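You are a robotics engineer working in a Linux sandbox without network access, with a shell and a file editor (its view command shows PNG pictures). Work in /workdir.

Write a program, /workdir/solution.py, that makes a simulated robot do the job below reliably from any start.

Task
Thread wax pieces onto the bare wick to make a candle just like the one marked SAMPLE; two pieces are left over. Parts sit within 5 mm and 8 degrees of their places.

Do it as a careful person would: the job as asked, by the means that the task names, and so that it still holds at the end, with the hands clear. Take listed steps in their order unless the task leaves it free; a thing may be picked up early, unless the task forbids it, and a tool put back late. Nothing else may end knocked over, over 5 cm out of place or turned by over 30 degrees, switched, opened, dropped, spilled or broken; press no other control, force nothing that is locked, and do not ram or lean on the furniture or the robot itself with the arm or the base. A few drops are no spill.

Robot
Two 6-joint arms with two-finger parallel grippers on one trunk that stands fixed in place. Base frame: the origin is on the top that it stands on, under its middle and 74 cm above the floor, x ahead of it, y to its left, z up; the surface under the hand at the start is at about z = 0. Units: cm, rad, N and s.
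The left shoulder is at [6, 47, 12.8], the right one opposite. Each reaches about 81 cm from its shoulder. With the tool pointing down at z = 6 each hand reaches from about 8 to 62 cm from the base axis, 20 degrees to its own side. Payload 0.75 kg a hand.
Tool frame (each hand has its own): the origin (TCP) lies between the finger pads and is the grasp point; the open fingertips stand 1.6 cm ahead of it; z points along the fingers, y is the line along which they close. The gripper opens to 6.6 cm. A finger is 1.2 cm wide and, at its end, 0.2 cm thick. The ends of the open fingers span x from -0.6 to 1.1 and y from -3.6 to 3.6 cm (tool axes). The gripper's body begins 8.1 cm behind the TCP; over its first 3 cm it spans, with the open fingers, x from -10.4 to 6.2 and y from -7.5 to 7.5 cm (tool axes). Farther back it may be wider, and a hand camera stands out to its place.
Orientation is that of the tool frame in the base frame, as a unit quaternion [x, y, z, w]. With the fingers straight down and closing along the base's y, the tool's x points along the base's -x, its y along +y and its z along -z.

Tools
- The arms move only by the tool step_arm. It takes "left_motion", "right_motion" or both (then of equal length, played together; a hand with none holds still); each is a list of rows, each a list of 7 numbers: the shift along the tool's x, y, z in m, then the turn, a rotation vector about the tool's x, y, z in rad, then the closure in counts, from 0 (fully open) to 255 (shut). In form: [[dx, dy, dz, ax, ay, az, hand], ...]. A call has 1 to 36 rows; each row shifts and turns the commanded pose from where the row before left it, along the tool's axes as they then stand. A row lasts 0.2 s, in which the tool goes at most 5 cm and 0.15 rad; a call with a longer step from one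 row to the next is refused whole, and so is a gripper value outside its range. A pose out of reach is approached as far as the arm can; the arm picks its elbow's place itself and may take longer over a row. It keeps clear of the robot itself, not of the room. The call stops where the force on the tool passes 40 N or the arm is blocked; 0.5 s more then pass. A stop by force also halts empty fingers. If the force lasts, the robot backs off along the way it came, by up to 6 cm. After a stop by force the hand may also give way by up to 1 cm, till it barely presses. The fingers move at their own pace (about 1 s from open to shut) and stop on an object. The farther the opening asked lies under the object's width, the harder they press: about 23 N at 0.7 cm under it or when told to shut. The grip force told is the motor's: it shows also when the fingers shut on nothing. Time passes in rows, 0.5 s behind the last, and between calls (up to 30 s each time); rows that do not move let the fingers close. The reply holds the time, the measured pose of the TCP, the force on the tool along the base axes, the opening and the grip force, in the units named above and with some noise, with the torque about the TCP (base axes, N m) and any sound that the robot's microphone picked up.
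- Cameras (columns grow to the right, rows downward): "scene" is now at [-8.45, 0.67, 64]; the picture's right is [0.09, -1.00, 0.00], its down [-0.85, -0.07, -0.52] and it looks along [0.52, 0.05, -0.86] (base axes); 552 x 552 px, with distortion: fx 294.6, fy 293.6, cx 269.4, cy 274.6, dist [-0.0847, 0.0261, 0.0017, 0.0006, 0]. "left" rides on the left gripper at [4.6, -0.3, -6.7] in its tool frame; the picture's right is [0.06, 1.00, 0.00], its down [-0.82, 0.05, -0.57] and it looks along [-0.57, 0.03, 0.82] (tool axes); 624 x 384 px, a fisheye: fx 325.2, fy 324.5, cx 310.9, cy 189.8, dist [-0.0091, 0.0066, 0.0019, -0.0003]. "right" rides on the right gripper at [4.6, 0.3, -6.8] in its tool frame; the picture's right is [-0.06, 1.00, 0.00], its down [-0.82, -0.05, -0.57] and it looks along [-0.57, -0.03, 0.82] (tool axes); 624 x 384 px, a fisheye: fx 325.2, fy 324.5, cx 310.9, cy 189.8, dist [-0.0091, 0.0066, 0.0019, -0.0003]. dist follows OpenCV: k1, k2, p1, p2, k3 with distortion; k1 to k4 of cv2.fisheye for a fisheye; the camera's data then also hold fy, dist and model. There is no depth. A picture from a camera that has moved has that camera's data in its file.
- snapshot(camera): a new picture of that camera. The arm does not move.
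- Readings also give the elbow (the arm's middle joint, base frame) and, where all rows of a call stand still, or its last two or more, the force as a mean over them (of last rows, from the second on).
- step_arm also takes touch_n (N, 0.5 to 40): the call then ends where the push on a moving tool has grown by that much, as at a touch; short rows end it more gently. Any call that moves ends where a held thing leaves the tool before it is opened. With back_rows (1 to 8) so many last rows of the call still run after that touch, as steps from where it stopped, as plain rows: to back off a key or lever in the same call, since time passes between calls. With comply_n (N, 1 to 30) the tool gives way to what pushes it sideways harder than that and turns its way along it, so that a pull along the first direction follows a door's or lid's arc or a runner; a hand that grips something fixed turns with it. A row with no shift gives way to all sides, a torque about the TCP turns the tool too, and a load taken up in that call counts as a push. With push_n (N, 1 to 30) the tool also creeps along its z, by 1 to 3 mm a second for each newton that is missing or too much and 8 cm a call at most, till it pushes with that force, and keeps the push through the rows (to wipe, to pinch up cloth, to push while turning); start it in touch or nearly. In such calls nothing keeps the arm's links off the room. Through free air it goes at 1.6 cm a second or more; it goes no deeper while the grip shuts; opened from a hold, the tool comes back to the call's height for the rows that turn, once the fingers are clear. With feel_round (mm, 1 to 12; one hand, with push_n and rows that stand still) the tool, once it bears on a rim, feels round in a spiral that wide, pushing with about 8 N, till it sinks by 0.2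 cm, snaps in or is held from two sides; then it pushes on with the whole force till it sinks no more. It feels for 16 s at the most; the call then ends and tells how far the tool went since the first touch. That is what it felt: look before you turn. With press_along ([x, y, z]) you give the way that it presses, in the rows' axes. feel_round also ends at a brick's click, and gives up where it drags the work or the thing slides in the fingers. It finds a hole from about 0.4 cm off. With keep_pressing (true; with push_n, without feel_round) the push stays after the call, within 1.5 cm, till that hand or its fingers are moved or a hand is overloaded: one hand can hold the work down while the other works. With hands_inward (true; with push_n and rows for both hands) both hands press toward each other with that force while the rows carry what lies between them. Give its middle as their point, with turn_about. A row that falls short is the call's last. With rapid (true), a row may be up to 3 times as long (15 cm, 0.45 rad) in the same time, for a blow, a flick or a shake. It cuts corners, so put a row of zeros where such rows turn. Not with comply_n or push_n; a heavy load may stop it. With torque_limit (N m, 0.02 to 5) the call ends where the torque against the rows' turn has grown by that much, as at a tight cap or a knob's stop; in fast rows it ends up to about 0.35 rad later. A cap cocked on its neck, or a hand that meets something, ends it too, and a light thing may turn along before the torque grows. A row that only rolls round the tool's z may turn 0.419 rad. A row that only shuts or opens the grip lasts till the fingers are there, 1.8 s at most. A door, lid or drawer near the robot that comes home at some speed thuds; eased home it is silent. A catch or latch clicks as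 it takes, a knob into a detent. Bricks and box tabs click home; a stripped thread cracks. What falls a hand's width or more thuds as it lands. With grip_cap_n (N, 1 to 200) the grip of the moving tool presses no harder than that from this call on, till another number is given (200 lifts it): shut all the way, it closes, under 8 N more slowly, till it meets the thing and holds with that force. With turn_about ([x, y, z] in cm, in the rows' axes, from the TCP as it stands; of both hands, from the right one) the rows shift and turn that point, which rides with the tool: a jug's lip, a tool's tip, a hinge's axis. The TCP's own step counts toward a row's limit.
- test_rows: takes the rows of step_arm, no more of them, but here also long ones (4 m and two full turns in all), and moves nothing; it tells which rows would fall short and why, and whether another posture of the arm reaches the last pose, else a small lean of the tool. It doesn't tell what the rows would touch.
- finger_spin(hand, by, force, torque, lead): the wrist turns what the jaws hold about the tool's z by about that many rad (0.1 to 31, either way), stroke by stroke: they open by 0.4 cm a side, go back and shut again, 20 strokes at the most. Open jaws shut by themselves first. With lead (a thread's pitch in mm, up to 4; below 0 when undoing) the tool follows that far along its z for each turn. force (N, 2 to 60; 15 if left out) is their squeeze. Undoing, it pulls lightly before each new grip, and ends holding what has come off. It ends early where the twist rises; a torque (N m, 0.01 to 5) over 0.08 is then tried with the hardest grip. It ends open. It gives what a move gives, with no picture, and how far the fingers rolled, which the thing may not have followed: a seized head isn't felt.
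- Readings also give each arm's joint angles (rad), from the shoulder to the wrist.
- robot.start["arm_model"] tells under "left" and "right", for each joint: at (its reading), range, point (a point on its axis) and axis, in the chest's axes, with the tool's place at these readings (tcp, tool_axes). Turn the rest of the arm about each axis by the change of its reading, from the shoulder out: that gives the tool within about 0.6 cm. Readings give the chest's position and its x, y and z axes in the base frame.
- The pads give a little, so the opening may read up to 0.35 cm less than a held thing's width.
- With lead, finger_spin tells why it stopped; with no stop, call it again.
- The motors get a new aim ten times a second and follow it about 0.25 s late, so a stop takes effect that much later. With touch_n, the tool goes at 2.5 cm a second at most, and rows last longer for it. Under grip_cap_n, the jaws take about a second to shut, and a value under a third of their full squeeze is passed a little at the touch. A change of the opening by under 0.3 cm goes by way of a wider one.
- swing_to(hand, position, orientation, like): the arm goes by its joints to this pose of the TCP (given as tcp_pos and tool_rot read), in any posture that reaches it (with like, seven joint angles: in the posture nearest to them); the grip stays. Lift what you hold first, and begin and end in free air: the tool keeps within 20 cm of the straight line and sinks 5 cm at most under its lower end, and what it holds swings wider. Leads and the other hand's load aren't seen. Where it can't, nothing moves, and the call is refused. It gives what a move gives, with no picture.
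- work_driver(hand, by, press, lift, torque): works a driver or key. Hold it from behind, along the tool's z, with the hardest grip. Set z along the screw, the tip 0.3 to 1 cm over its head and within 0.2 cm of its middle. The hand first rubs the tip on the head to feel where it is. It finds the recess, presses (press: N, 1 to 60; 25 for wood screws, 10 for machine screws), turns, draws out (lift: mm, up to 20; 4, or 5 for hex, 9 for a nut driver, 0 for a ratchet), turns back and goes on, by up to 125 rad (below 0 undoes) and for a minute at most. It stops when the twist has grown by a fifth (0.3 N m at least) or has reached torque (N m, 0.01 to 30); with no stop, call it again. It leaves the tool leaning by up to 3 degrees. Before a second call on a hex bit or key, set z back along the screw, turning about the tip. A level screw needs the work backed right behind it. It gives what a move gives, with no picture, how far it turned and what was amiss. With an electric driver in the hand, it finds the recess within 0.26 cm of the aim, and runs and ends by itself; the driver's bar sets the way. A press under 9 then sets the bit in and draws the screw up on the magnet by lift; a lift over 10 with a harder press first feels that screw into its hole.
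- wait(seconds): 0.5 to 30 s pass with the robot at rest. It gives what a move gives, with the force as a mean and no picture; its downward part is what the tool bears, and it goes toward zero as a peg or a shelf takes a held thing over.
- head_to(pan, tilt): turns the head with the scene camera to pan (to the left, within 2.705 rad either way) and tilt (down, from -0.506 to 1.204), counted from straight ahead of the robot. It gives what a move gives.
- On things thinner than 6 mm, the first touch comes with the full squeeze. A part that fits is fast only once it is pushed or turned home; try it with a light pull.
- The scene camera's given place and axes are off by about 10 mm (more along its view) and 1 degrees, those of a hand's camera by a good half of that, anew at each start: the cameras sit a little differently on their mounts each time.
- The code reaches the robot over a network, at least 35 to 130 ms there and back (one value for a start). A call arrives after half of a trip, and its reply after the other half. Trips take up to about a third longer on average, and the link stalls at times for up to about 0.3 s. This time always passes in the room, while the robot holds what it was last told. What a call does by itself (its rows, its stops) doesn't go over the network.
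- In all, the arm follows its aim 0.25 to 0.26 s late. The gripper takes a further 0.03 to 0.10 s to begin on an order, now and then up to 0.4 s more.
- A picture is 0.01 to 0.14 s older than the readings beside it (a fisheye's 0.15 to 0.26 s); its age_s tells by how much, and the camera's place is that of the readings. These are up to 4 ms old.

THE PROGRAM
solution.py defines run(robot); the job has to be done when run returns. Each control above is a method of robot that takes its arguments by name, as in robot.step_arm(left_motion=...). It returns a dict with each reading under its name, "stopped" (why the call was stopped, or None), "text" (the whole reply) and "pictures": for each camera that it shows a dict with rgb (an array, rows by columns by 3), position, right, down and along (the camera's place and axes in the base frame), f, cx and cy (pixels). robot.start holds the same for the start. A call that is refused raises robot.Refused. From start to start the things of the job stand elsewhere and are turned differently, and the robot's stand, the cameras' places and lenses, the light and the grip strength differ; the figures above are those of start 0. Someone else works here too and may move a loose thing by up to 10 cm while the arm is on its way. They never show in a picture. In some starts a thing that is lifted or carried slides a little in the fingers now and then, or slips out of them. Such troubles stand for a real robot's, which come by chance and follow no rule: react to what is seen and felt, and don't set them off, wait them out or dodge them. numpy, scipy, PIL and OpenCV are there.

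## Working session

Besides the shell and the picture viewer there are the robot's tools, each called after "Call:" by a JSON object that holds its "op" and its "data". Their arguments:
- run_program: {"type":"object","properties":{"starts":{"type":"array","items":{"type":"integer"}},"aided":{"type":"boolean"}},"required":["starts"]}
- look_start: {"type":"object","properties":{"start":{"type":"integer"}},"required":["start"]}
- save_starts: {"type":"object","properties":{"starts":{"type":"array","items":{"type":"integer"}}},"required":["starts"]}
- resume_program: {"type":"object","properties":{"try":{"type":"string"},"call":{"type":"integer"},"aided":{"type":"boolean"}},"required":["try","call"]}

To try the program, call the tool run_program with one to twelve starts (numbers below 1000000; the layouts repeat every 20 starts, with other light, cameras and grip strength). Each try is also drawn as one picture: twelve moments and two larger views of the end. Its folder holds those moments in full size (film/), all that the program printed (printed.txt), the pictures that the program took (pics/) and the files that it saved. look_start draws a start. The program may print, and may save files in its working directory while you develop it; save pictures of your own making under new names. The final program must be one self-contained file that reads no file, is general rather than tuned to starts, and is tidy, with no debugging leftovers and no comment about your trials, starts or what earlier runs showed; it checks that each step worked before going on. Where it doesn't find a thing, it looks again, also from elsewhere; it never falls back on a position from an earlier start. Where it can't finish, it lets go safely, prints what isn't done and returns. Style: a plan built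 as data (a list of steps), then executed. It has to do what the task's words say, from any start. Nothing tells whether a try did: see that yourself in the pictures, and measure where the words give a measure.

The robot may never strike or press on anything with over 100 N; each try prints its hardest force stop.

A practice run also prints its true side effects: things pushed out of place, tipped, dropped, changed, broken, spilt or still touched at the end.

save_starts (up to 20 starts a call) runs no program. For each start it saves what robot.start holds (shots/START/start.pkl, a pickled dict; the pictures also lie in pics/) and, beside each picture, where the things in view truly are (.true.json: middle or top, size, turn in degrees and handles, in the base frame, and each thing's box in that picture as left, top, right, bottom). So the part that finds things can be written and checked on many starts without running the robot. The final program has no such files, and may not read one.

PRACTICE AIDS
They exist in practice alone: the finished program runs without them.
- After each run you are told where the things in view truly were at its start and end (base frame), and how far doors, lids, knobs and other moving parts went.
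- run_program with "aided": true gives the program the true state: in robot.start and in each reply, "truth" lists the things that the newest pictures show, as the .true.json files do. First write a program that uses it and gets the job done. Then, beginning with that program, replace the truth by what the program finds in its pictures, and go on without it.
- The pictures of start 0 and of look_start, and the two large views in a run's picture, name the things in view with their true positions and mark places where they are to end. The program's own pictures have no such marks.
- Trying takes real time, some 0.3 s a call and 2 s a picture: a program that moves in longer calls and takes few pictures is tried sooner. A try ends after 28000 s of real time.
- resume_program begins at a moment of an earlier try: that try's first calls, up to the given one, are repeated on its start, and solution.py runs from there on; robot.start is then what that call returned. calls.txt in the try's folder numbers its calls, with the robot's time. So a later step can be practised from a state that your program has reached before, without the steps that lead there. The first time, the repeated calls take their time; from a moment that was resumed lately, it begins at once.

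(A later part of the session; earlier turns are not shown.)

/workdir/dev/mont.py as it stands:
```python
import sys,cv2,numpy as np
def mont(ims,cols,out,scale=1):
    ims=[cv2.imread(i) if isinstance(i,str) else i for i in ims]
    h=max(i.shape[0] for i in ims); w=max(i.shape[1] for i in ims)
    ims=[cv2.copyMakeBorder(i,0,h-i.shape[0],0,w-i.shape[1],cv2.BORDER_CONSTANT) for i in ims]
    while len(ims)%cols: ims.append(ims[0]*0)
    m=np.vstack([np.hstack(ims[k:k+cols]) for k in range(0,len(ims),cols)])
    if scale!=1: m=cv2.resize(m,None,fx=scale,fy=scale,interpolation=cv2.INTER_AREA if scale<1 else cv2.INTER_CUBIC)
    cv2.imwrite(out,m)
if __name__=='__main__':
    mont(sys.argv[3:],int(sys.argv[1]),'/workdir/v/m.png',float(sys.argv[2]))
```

Call:
{"op": "run_program", "data": {"starts": [154,155,156,157,158,159,160,161,162,163], "aided": false}}

```text
start 154: the program ran to its end; ended at 549 s after 362 calls; force stops 0; side effects: none; picture: runs/037_start154/film.png
truly, at the start (base frame, cm): wick dish middle [29.4, -7.0, 8.9], turned -109.0 degrees; blue wax disc middle [43.3, -37.0, 0.8], turned 132.0 degrees; white wax bead middle [19.8, 15.9, 2.0], turned 104.0 degrees; pink wax disc middle [45.4, 23.3, 0.8], turned -20.0 degrees; yellow wax bead middle [9.1, -7.6, 1.1], turned -151.0 degrees; green wax disc middle [29.8, 32.8, 0.8], turned -87.0 degrees; purple wax bead middle [28.6, -24.0, 2.0], turned -56.0 degrees; orange wax disc middle [14.5, -0.3, 0.8], turned -177.0 degrees; red wax cone middle [32.6, 21.8, 2.0], turned -134.0 degrees; white wax disc middle [32.9, 9.6, 1.7], turned -90.0 degrees; sample candle middle [48.8, -22.9, 8.9], turned -58.0 degrees; wax board middle [26.5, 16.0, 0.5], turned -90.0 degrees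; colour board middle [25.7, -27.5, 0.5], turned -89.0 degrees; green wax bead middle [19.4, -34.0, 2.0], turned -89.0 degrees
truly, at the end (base frame, cm): wick dish middle [29.4, -7.0, 8.9], turned -109.0 degrees; blue wax disc middle [29.4, -6.8, 2.5], turned 133.0 degrees; white wax bead middle [29.5, -7.0, 4.4], turned 164.0 degrees; pink wax disc middle [29.5, -7.0, 6.2], turned -24.0 degrees; yellow wax bead middle [29.5, -6.9, 8.1], turned 155.0 degrees; green wax disc middle [29.5, -7.0, 9.9], turned -75.0 degrees; purple wax bead middle [29.5, -7.0, 11.8], turned 4.0 degrees; orange wax disc middle [29.4, -6.9, 13.6], turned -131.0 degrees; red wax cone middle [29.5, -6.9, 15.5], turned -110.0 degrees; green wax bead middle [19.4, -34.0, 2.0], turned -89.0 degrees; colour board middle [25.7, -27.5, 0.5], turned -89.0 degrees; sample candle middle [48.8, -22.9, 8.9], turned -58.0 degrees; wax board middle [26.5, 16.0, 0.5], turned -90.0 degrees; white wax disc middle [32.9, 9.6, 1.7], turned -90.0 degrees
The candle matches the sample.

start 155: the program ran to its end; ended at 561 s after 354 calls; force stops 0; side effects: none; picture: runs/037_start155/film.png
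truly, at the start (base frame, cm): wick dish middle [28.0, 3.5, 8.9], turned 48.0 degrees; blue wax disc middle [30.6, -14.3, 1.7], turned 75.0 degrees; white wax bead middle [12.3, 10.3, 1.1], turned -30.0 degrees; pink wax disc middle [37.4, 41.8, 0.8], turned 140.0 degrees; yellow wax bead middle [6.4, -8.4, 1.1], turned 23.0 degrees; green wax disc middle [21.3, 42.3, 0.8], turned 35.0 degrees; purple wax bead middle [23.6, -32.1, 1.1], turned 157.0 degrees; orange wax disc middle [43.1, 7.1, 0.8], turned 79.0 degrees; red wax cone middle [50.1, 27.7, 1.1], turned -140.0 degrees; white wax disc middle [31.2, 20.7, 1.7], turned -89.0 degrees; colour board middle [25.3, -16.5, 0.5], turned -88.0 degrees; green wax bead middle [19.2, -23.1, 2.0], turned -88.0 degrees; wax board middle [24.7, 27.0, 0.5], turned -89.0 degrees; sample candle middle [51.0, -6.6, 8.9], turned -73.0 degrees
truly, at the end (base frame, cm): wick dish middle [28.0, 3.5, 8.9], turned 48.0 degrees; blue wax disc middle [28.0, 3.5, 2.5], turned 56.0 degrees; white wax bead middle [27.9, 3.4, 4.4], turned -27.0 degrees; pink wax disc middle [27.9, 3.4, 6.2], turned 130.0 degrees; yellow wax bead middle [27.9, 3.4, 8.1], turned -50.0 degrees; green wax disc middle [28.0, 3.4, 9.9], turned 122.0 degrees; purple wax bead middle [28.1, 3.5, 11.8], turned -132.0 degrees; orange wax disc middle [28.1, 3.6, 13.6], turned 84.0 degrees; red wax cone middle [28.1, 3.5, 15.5], turned -150.0 degrees; wax board middle [24.7, 27.0, 0.5], turned -89.0 degrees; white wax disc middle [31.2, 20.7, 1.7], turned -89.0 degrees; green wax bead middle [19.2, -23.1, 2.0], turned -88.0 degrees; colour board middle [25.3, -16.5, 0.5], turned -88.0 degrees
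reach_round: the white bead is not where it was
The candle matches the sample.

start 156: the program ran to its end; ended at 603 s after 365 calls; force stops 0; side effects: none; picture: runs/037_start156/film.png
truly, at the start (base frame, cm): wick dish middle [34.6, 1.3, 8.9], turned -5.0 degrees; blue wax disc middle [39.0, -9.8, 1.4], turned -22.0 degrees; white wax bead middle [23.7, 9.7, 1.6], turned -176.0 degrees; pink wax disc middle [19.6, 0.7, 0.8], turned -136.0 degrees; yellow wax bead middle [31.7, -39.6, 1.1], turned 155.0 degrees; green wax disc middle [13.7, 34.7, 0.8], turned -79.0 degrees; purple wax bead middle [11.2, -12.7, 1.1], turned 105.0 degrees; orange wax disc middle [45.2, 3.1, 0.8], turned 15.0 degrees; red wax cone middle [41.6, 38.2, 1.1], turned 116.0 degrees; white wax disc middle [38.9, 14.3, 1.7], turned -91.0 degrees; wax board middle [32.7, 20.8, 0.5], turned -91.0 degrees; colour board middle [31.5, -21.0, 0.5], turned -90.0 degrees; green wax bead middle [25.1, -27.4, 2.0], turned -90.0 degrees; sample candle middle [52.1, -18.6, 8.9], turned -94.0 degrees
truly, at the end (base frame, cm): wick dish middle [34.6, 1.3, 8.9], turned -5.0 degrees; blue wax disc middle [34.7, 1.3, 2.5], turned -24.0 degrees; white wax bead middle [34.7, 1.3, 4.4], turned -137.0 degrees; pink wax disc middle [34.6, 1.3, 6.2], turned -92.0 degrees; yellow wax bead middle [34.5, 1.3, 8.1], turned -99.0 degrees; green wax disc middle [34.6, 1.3, 9.9], turned 113.0 degrees; purple wax bead middle [34.6, 1.3, 11.8], turned 136.0 degrees; orange wax disc middle [34.5, 1.4, 13.6], turned 65.0 degrees; red wax cone middle [34.7, 1.3, 15.5], turned 121.0 degrees; green wax bead middle [25.1, -27.4, 2.0], turned -90.0 degrees; colour board middle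 [31.5, -21.0, 0.5], turned -90.0 degrees; wax board middle [32.7, 20.9, 0.5], turned -92.0 degrees; sample candle middle [52.1, -18.6, 8.9], turned -94.0 degrees; white wax disc middle [38.9, 14.3, 1.7], turned -92.0 degrees
reach_round: the pink disc is not where it was
The candle matches the sample.

start 157: the program ran to its end; ended at 550 s after 351 calls; force stops 0; side effects: none; picture: runs/037_start157/film.png
truly, at the start (base frame, cm): wick dish middle [33.3, -0.3, 8.9], turned -30.0 degrees; blue wax disc middle [46.6, 4.3, 0.8], turned 34.0 degrees; white wax bead middle [28.0, -15.8, 2.0], turned 171.0 degrees; pink wax disc middle [14.9, 7.7, 0.8], turned -72.0 degrees; yellow wax bead middle [38.6, -14.2, 2.0], turned -14.0 degrees; green wax disc middle [28.3, 16.4, 1.7], turned 41.0 degrees; purple wax bead middle [32.4, -38.3, 1.1], turned 100.0 degrees; orange wax disc middle [40.1, -35.6, 0.8], turned 50.0 degrees; red wax cone middle [46.9, 26.0, 1.1], turned -97.0 degrees; white wax disc middle [38.6, 15.9, 1.7], turned -90.0 degrees; green wax bead middle [25.1, -27.4, 2.0], turned -90.0 degrees; colour board middle [31.5, -21.0, 0.5], turned -90.0 degrees; wax board middle [32.2, 22.3, 0.5], turned -90.0 degrees; sample candle middle [53.9, -11.2, 8.9], turned -76.0 degrees
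truly, at the end (base frame, cm): wick dish middle [33.3, -0.2, 8.9], turned -31.0 degrees; blue wax disc middle [33.2, -0.2, 2.5], turned 21.0 degrees; white wax bead middle [33.3, -0.3, 4.4], turned -158.0 degrees; pink wax disc middle [33.2, -0.2, 6.2], turned -87.0 degrees; yellow wax bead middle [33.2, -0.2, 8.1], turned -20.0 degrees; green wax disc middle [33.2, -0.3, 9.9], turned 77.0 degrees; purple wax bead middle [33.2, -0.3, 11.8], turned -173.0 degrees; orange wax disc middle [33.2, -0.3, 13.6], turned 136.0 degrees; red wax cone middle [33.2, -0.3, 15.5], turned -98.0 degrees; green wax bead middle [25.1, -27.4, 2.0], turned -90.0 degrees; wax board middle [32.2, 22.3, 0.5], turned -90.0 degrees; colour board middle [31.5, -21.0, 0.5], turned -90.0 degrees; white wax disc middle [38.6, 15.9, 1.7], turned -90.0 degrees; sample candle middle [53.9, -11.2, 8.9], turned -76.0 degrees
The candle matches the sample.

start 158: the program ran to its end; ended at 566 s after 361 calls; force stops 0; side effects: none; picture: runs/037_start158/film.png
truly, at the start (base frame, cm): wick dish middle [33.0, -1.4, 8.9], turned 104.0 degrees; blue wax disc middle [30.5, -40.4, 0.8], turned 180.0 degrees; white wax bead middle [15.0, -1.6, 1.1], turned 72.0 degrees; pink wax disc middle [27.0, 37.3, 0.8], turned -174.0 degrees; yellow wax bead middle [16.2, -15.0, 1.1], turned -136.0 degrees; green wax disc middle [47.6, 28.4, 0.8], turned -142.0 degrees; purple wax bead middle [48.6, -24.9, 1.1], turned 117.0 degrees; orange wax disc middle [46.3, 2.4, 0.8], turned -138.0 degrees; red wax cone middle [20.0, 16.3, 1.6], turned -2.0 degrees; colour board middle [31.5, -21.0, 0.5], turned -90.0 degrees; white wax disc middle [37.9, 14.6, 1.7], turned -90.0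 degrees; green wax bead middle [25.1, -27.4, 2.0], turned -90.0 degrees; wax board middle [31.5, 21.0, 0.5], turned -90.0 degrees; sample candle middle [55.8, -12.5, 8.9], turned -96.0 degrees
truly, at the end (base frame, cm): wick dish middle [33.0, -1.4, 8.9], turned 104.0 degrees; blue wax disc middle [33.0, -1.3, 2.5], turned -70.0 degrees; white wax bead middle [33.1, -1.3, 4.4], turned 20.0 degrees; pink wax disc middle [32.9, -1.2, 6.2], turned -148.0 degrees; yellow wax bead middle [33.0, -1.3, 8.1], turned -103.0 degrees; green wax disc middle [33.0, -1.3, 9.9], turned -146.0 degrees; purple wax bead middle [33.0, -1.3, 11.8], turned 179.0 degrees; orange wax disc middle [33.0, -1.4, 13.6], turned -118.0 degrees; red wax cone middle [33.0, -1.3, 15.5], turned -67.0 degrees; green wax bead middle [25.1, -27.4, 2.0], turned -90.0 degrees; colour board middle [31.5, -21.0, 0.5], turned -90.0 degrees; wax board middle [31.5, 21.0, 0.5], turned -90.0 degrees; white wax disc middle [37.9, 14.6, 1.7], turned -90.0 degrees; sample candle middle [55.8, -12.5, 8.9], turned -96.0 degrees
The candle matches the sample.

start 159: the program ran to its end; ended at 579 s after 349 calls; force stops 0; side effects: none; picture: runs/037_start159/film.png
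truly, at the start (base frame, cm): wick dish middle [23.4, 2.2, 8.9], turned -77.0 degrees; blue wax disc middle [24.6, -37.0, 0.8], turned 137.0 degrees; white wax bead middle [1.3, 29.8, 1.1], turned 150.0 degrees; pink wax disc middle [43.1, 11.4, 0.8], turned 18.0 degrees; yellow wax bead middle [25.2, -20.2, 2.0], turned -90.0 degrees; green wax disc middle [41.8, 3.7, 0.8], turned 90.0 degrees; purple wax bead middle [45.5, -25.0, 1.1], turned 117.0 degrees; orange wax disc middle [10.1, -7.1, 0.8], turned 117.0 degrees; red wax cone middle [12.7, 9.7, 1.1], turned -171.0 degrees; white wax disc middle [32.9, 14.6, 1.7], turned -90.0 degrees; sample candle middle [47.8, -12.9, 8.9], turned -78.0 degrees; colour board middle [25.2, -20.2, 0.5], turned -90.0 degrees; wax board middle [26.5, 21.0, 0.5], turned -90.0 degrees; green wax bead middle [18.7, -26.6, 2.0], turned -90.0 degrees
truly, at the end (base frame, cm): wick dish middle [23.4, 2.2, 8.9], turned -77.0 degrees; blue wax disc middle [23.3, 2.2, 2.5], turned 105.0 degrees; white wax bead middle [23.5, 2.2, 4.4], turned 83.0 degrees; pink wax disc middle [23.5, 2.2, 6.2], turned -22.0 degrees; yellow wax bead middle [23.4, 2.3, 8.1], turned -29.0 degrees; green wax disc middle [23.5, 2.3, 9.9], turned 76.0 degrees; purple wax bead middle [23.4, 2.1, 11.8], turned 128.0 degrees; orange wax disc middle [23.4, 2.2, 13.6], turned 80.0 degrees; red wax cone middle [23.4, 2.2, 15.5], turned -115.0 degrees; green wax bead middle [18.7, -26.6, 2.0], turned -90.0 degrees; wax board middle [26.5, 21.0, 0.5], turned -90.0 degrees; colour board middle [25.2, -20.2, 0.5], turned -90.0 degrees; white wax disc middle [32.9, 14.6, 1.7], turned -90.0 degrees; sample candle middle [47.8, -12.9, 8.9], turned -78.0 degrees
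The candle matches the sample.

start 160: the program ran to its end; ended at 541 s after 337 calls; force stops 0; side effects: none; picture: runs/037_start160/film.png
truly, at the start (base frame, cm): wick dish middle [29.4, 5.2, 8.9], turned -70.0 degrees; blue wax disc middle [10.4, 2.3, 0.8], turned 93.0 degrees; white wax bead middle [29.8, 32.2, 2.0], turned -168.0 degrees; pink wax disc middle [43.9, 35.1, 0.8], turned -52.0 degrees; yellow wax bead middle [35.3, -34.9, 1.1], turned 77.0 degrees; green wax disc middle [11.4, 28.7, 0.8], turned 158.0 degrees; purple wax bead middle [26.2, -34.1, 1.1], turned -161.0 degrees; orange wax disc middle [31.3, -9.1, 1.7], turned 10.0 degrees; red wax cone middle [23.6, 42.1, 1.1], turned 152.0 degrees; white wax disc middle [30.5, 19.0, 1.7], turned -96.0 degrees; sample candle middle [48.0, -8.0, 8.9], turned -72.0 degrees; colour board middle [26.5, -16.0, 0.5], turned -90.0 degrees; wax board middle [24.8, 26.1, 0.5], turned -96.0 degrees; green wax bead middle [20.1, -22.4, 2.0], turned -90.0 degrees
truly, at the end (base frame, cm): wick dish middle [29.4, 5.1, 8.9], turned -70.0 degrees; blue wax disc middle [29.3, 5.1, 2.5], turned 164.0 degrees; white wax bead middle [29.4, 5.1, 4.4], turned 115.0 degrees; pink wax disc middle [29.4, 5.1, 6.2], turned -65.0 degrees; yellow wax bead middle [29.3, 5.1, 8.1], turned -180.0 degrees; green wax disc middle [29.4, 5.1, 9.9], turned -77.0 degrees; purple wax bead middle [29.4, 5.2, 11.8], turned -164.0 degrees; orange wax disc middle [29.4, 5.2, 13.6], turned 79.0 degrees; red wax cone middle [29.4, 5.1, 15.5], turned -149.0 degrees; wax board middle [24.8, 26.1, 0.5], turned -96.0 degrees; green wax bead middle [20.1, -22.4, 2.0], turned -90.0 degrees; white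 wax disc middle [30.5, 19.0, 1.7], turned -96.0 degrees; colour board middle [26.5, -16.0, 0.5], turned -90.0 degrees; sample candle middle [48.0, -8.0, 8.9], turned -72.0 degrees
The candle matches the sample.

start 161: the program ran to its end; ended at 589 s after 380 calls; force stops 0; side effects: none; picture: runs/037_start161/film.png
truly, at the start (base frame, cm): wick dish middle [27.5, -7.7, 8.9], turned -2.0 degrees; blue wax disc middle [27.5, -23.7, 1.7], turned 66.0 degrees; white wax bead middle [8.0, -4.3, 1.1], turned 2.0 degrees; pink wax disc middle [39.5, 10.1, 0.8], turned 177.0 degrees; yellow wax bead middle [3.0, -18.0, 1.1], turned 78.0 degrees; green wax disc middle [23.7, 36.6, 0.8], turned 163.0 degrees; purple wax bead middle [15.1, -20.3, 2.0], turned 154.0 degrees; orange wax disc middle [40.3, -36.0, 0.8], turned 55.0 degrees; red wax cone middle [18.2, 21.5, 2.0], turned -165.0 degrees; white wax disc middle [28.5, 9.6, 1.7], turned -87.0 degrees; sample candle middle [43.0, -13.4, 8.9], turned -118.0 degrees; wax board middle [21.8, 15.7, 0.5], turned -87.0 degrees; colour board middle [21.5, -26.0, 0.5], turned -90.0 degrees; green wax bead middle [15.1, -32.4, 2.0], turned -90.0 degrees
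truly, at the end (base frame, cm): wick dish middle [27.5, -7.7, 8.9], turned -2.0 degrees; blue wax disc middle [27.6, -7.7, 2.5], turned 93.0 degrees; white wax bead middle [27.7, -7.7, 4.4], turned -110.0 degrees; pink wax disc middle [27.6, -7.7, 6.2], turned 174.0 degrees; yellow wax bead middle [27.6, -7.6, 8.1], turned 88.0 degrees; green wax disc middle [27.5, -7.6, 9.9], turned -161.0 degrees; purple wax bead middle [27.6, -7.6, 11.8], turned -160.0 degrees; orange wax disc middle [27.6, -7.6, 13.6], turned 138.0 degrees; red wax cone middle [27.6, -7.6, 15.5], turned -125.0 degrees; green wax bead middle [15.1, -32.4, 2.0], turned -90.0 degrees; colour board middle [21.5, -26.0, 0.5], turned -90.0 degrees; sample candle middle [43.0, -13.4, 8.9], turned -118.0 degrees; wax board middle [21.8, 15.7, 0.5], turned -87.0 degrees; white wax disc middle [28.5, 9.6, 1.7], turned -87.0 degrees
reach_round: the blue disc is not where it was
The candle matches the sample.

start 162: the program ran to its end; ended at 583 s after 359 calls; force stops 0; side effects: none; picture: runs/037_start162/film.png
truly, at the start (base frame, cm): wick dish middle [17.8, -3.1, 8.9], turned -178.0 degrees; blue wax disc middle [20.6, -36.6, 1.4], turned -76.0 degrees; white wax bead middle [18.8, 10.0, 2.0], turned -168.0 degrees; pink wax disc middle [44.9, 25.6, 0.8], turned 124.0 degrees; yellow wax bead middle [30.9, -2.8, 1.1], turned -98.0 degrees; green wax disc middle [-0.5, 27.4, 0.8], turned -122.0 degrees; purple wax bead middle [43.1, -35.1, 1.1], turned 48.0 degrees; orange wax disc middle [13.1, -23.3, 1.7], turned -102.0 degrees; red wax cone middle [18.0, 18.6, 2.0], turned -88.0 degrees; sample candle middle [45.8, -21.1, 8.9], turned -86.0 degrees; white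 wax disc middle [27.4, 9.8, 1.7], turned -84.0 degrees; wax board middle [20.3, 15.5, 0.5], turned -84.0 degrees; colour board middle [19.2, -25.8, 0.5], turned -87.0 degrees; green wax bead middle [13.2, -32.5, 2.0], turned -87.0 degrees
truly, at the end (base frame, cm): wick dish middle [17.8, -3.1, 8.9], turned -178.0 degrees; blue wax disc middle [17.8, -3.0, 2.5], turned 45.0 degrees; white wax bead middle [17.8, -3.2, 4.4], turned 156.0 degrees; pink wax disc middle [17.8, -3.2, 6.2], turned 109.0 degrees; yellow wax bead middle [17.7, -3.1, 8.1], turned -116.0 degrees; green wax disc middle [17.7, -3.0, 9.9], turned -27.0 degrees; purple wax bead middle [17.8, -3.0, 11.8], turned 57.0 degrees; orange wax disc middle [17.8, -3.0, 13.6], turned -145.0 degrees; red wax cone middle [17.9, -3.1, 15.5], turned -52.0 degrees; green wax bead middle [13.2, -32.6, 2.0], turned -87.0 degrees; sample candle middle [45.8, -21.1, 8.9], turned -86.0 degrees; colour board middle [19.2, -25.8, 0.5], turned -87.0 degrees; wax board middle [20.3, 15.4, 0.5], turned -84.0 degrees; white wax disc middle [27.4, 9.8, 1.7], turned -84.0 degrees
The candle matches the sample.

start 163: the program ran to its end; ended at 543 s after 344 calls; force stops 0; side effects: none; picture: runs/037_start163/film.png
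truly, at the start (base frame, cm): wick dish middle [31.1, -6.1, 8.9], turned 57.0 degrees; blue wax disc middle [9.7, -24.8, 0.8], turned 54.0 degrees; white wax bead middle [44.0, -2.3, 1.1], turned -120.0 degrees; pink wax disc middle [48.0, 18.5, 0.8], turned 122.0 degrees; yellow wax bead middle [17.9, -7.7, 1.1], turned -97.0 degrees; green wax disc middle [5.6, 21.2, 0.8], turned 39.0 degrees; purple wax bead middle [28.3, -19.2, 2.0], turned 154.0 degrees; orange wax disc middle [9.2, 1.5, 0.8], turned 79.0 degrees; red wax cone middle [5.2, 30.0, 1.1], turned 180.0 degrees; white wax disc middle [32.4, 8.9, 1.7], turned -91.0 degrees; wax board middle [26.1, 15.4, 0.5], turned -91.0 degrees; sample candle middle [49.8, -21.0, 8.9], turned -106.0 degrees; colour board middle [25.6, -26.6, 0.5], turned -94.0 degrees; green wax bead middle [18.7, -32.6, 2.0], turned -94.0 degrees
truly, at the end (base frame, cm): wick dish middle [31.0, -6.1, 8.9], turned 57.0 degrees; blue wax disc middle [31.2, -6.0, 2.5], turned 94.0 degrees; white wax bead middle [31.1, -6.0, 4.4], turned -120.0 degrees; pink wax disc middle [31.1, -6.0, 6.2], turned 67.0 degrees; yellow wax bead middle [31.1, -6.0, 8.1], turned -83.0 degrees; green wax disc middle [31.0, -6.0, 9.9], turned 118.0 degrees; purple wax bead middle [31.2, -6.0, 11.8], turned -154.0 degrees; orange wax disc middle [31.1, -6.0, 13.6], turned 175.0 degrees; red wax cone middle [31.1, -6.0, 15.5], turned -32.0 degrees; green wax bead middle [18.7, -32.6, 2.0], turned -94.0 degrees; colour board middle [25.5, -26.6, 0.5], turned -94.0 degrees; sample candle middle [49.8, -21.0, 8.9], turned -106.0 degrees; wax board middle [26.1, 15.4, 0.5], turned -91.0 degrees; white wax disc middle [32.4, 8.9, 1.7], turned -91.0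 degrees
The candle matches the sample.
```

```bash
cd /workdir; md5sum solution.py runs/037_start*/solution.py | awk '{print $1}' | sort | uniq -c; for d in runs/037_start*; do echo "$d: $(tr '\n' '|' < $d/printed.txt)"; done; ls runs/037_start163/film; python - <<'E'
import glob,cv2,sys
sys.path.insert(0,'dev')
from mont import mont
ims=[]
for d in sorted(glob.glob('runs/037_start*')):
    fs=sorted(glob.glob(d+'/pics/*_left.png')+glob.glob(d+'/pics/*_right.png'),key=lambda f:int(f.split('/')[-1].split('_')[0]))
    im=cv2.imread(fs[-1])[:,130:494].copy();cv2.putText(im,d[-3:],(5,25),0,.8,(255,255,255),2);ims.append(im)
mont(ims,5,'v/ends.png',0.9)
E
```

```text
     11 e45c534b6dd1d1d9d9abcb84f460b272
runs/037_start154: The candle matches the sample.|
runs/037_start155: reach_round: the white bead is not where it was|The candle matches the sample.|
runs/037_start156: reach_round: the pink disc is not where it was|The candle matches the sample.|
runs/037_start157: The candle matches the sample.|
runs/037_start158: The candle matches the sample.|
runs/037_start159: The candle matches the sample.|
runs/037_start160: The candle matches the sample.|
runs/037_start161: reach_round: the blue disc is not where it was|The candle matches the sample.|
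runs/037_start162: The candle matches the sample.|
runs/037_start163: The candle matches the sample.|
00_0s.png
01_38s.png
02_70s.png
03_92s.png
04_126s.png
05_171s.png
06_227s.png
07_294s.png
08_393s.png
09_429s.png
10_480s.png
11_543s.png
```

View /workdir/v/ends.png

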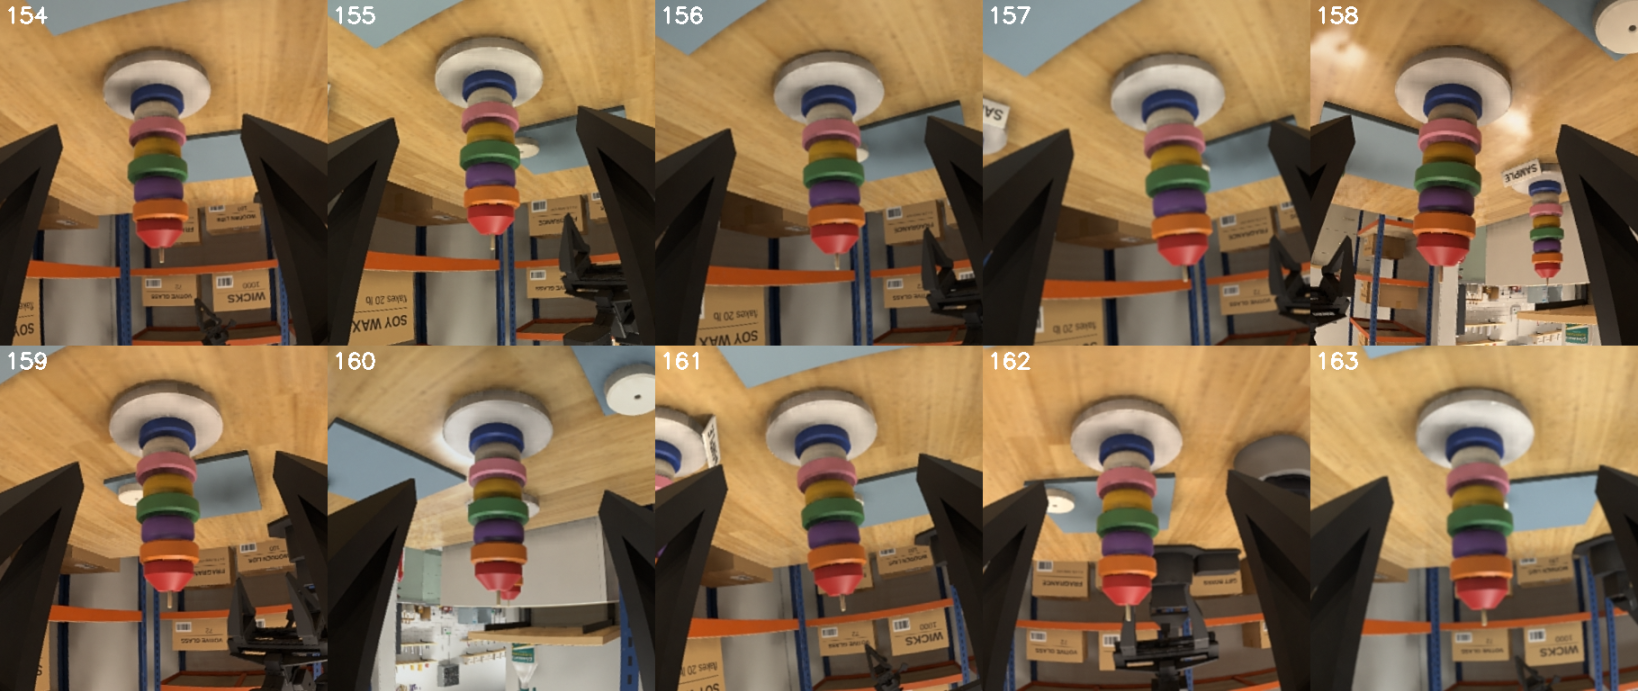

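View /workdir/runs/037_start163/film.png

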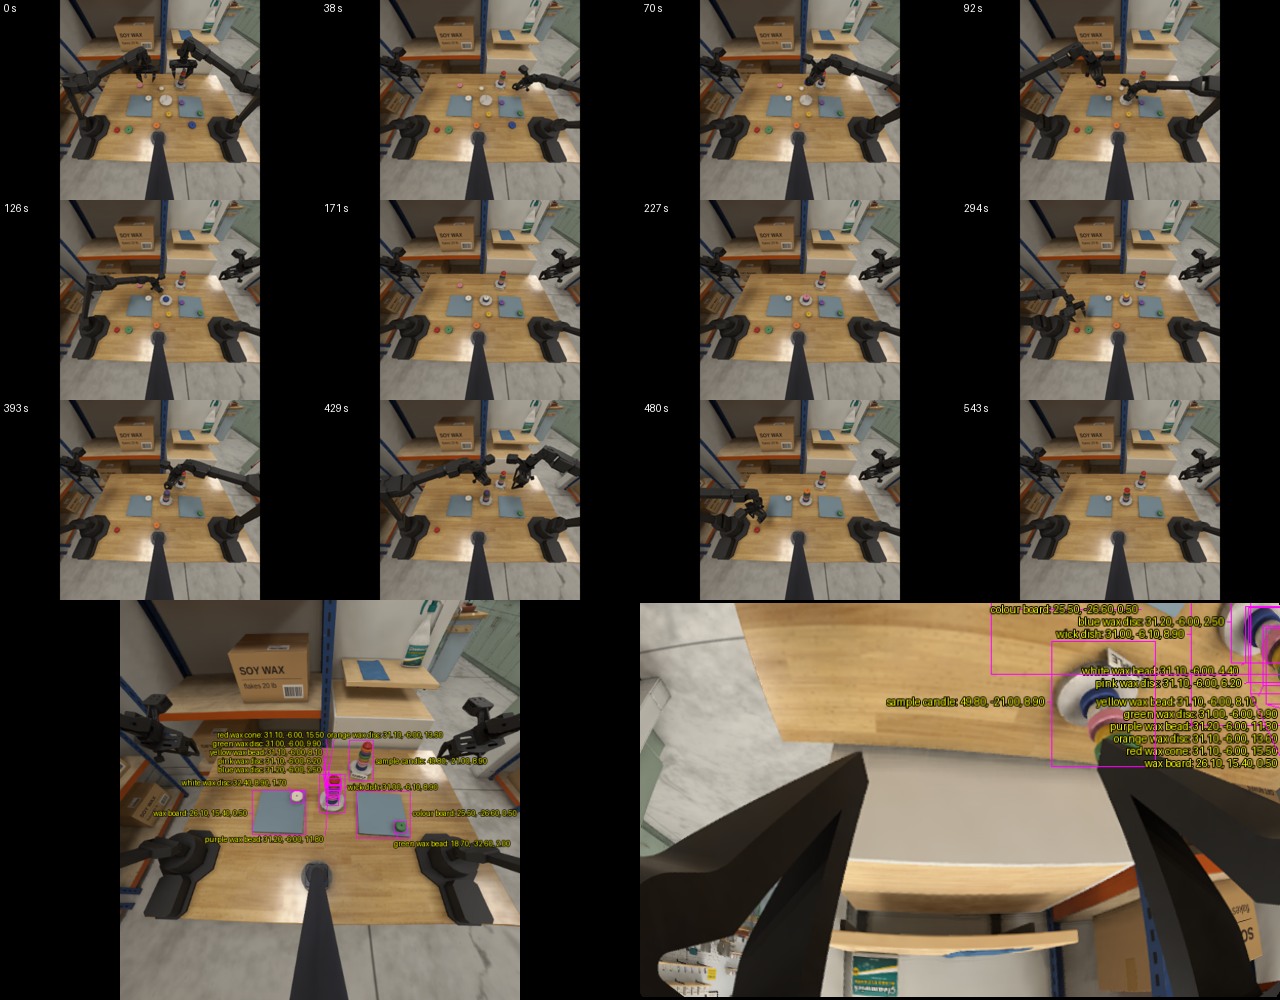

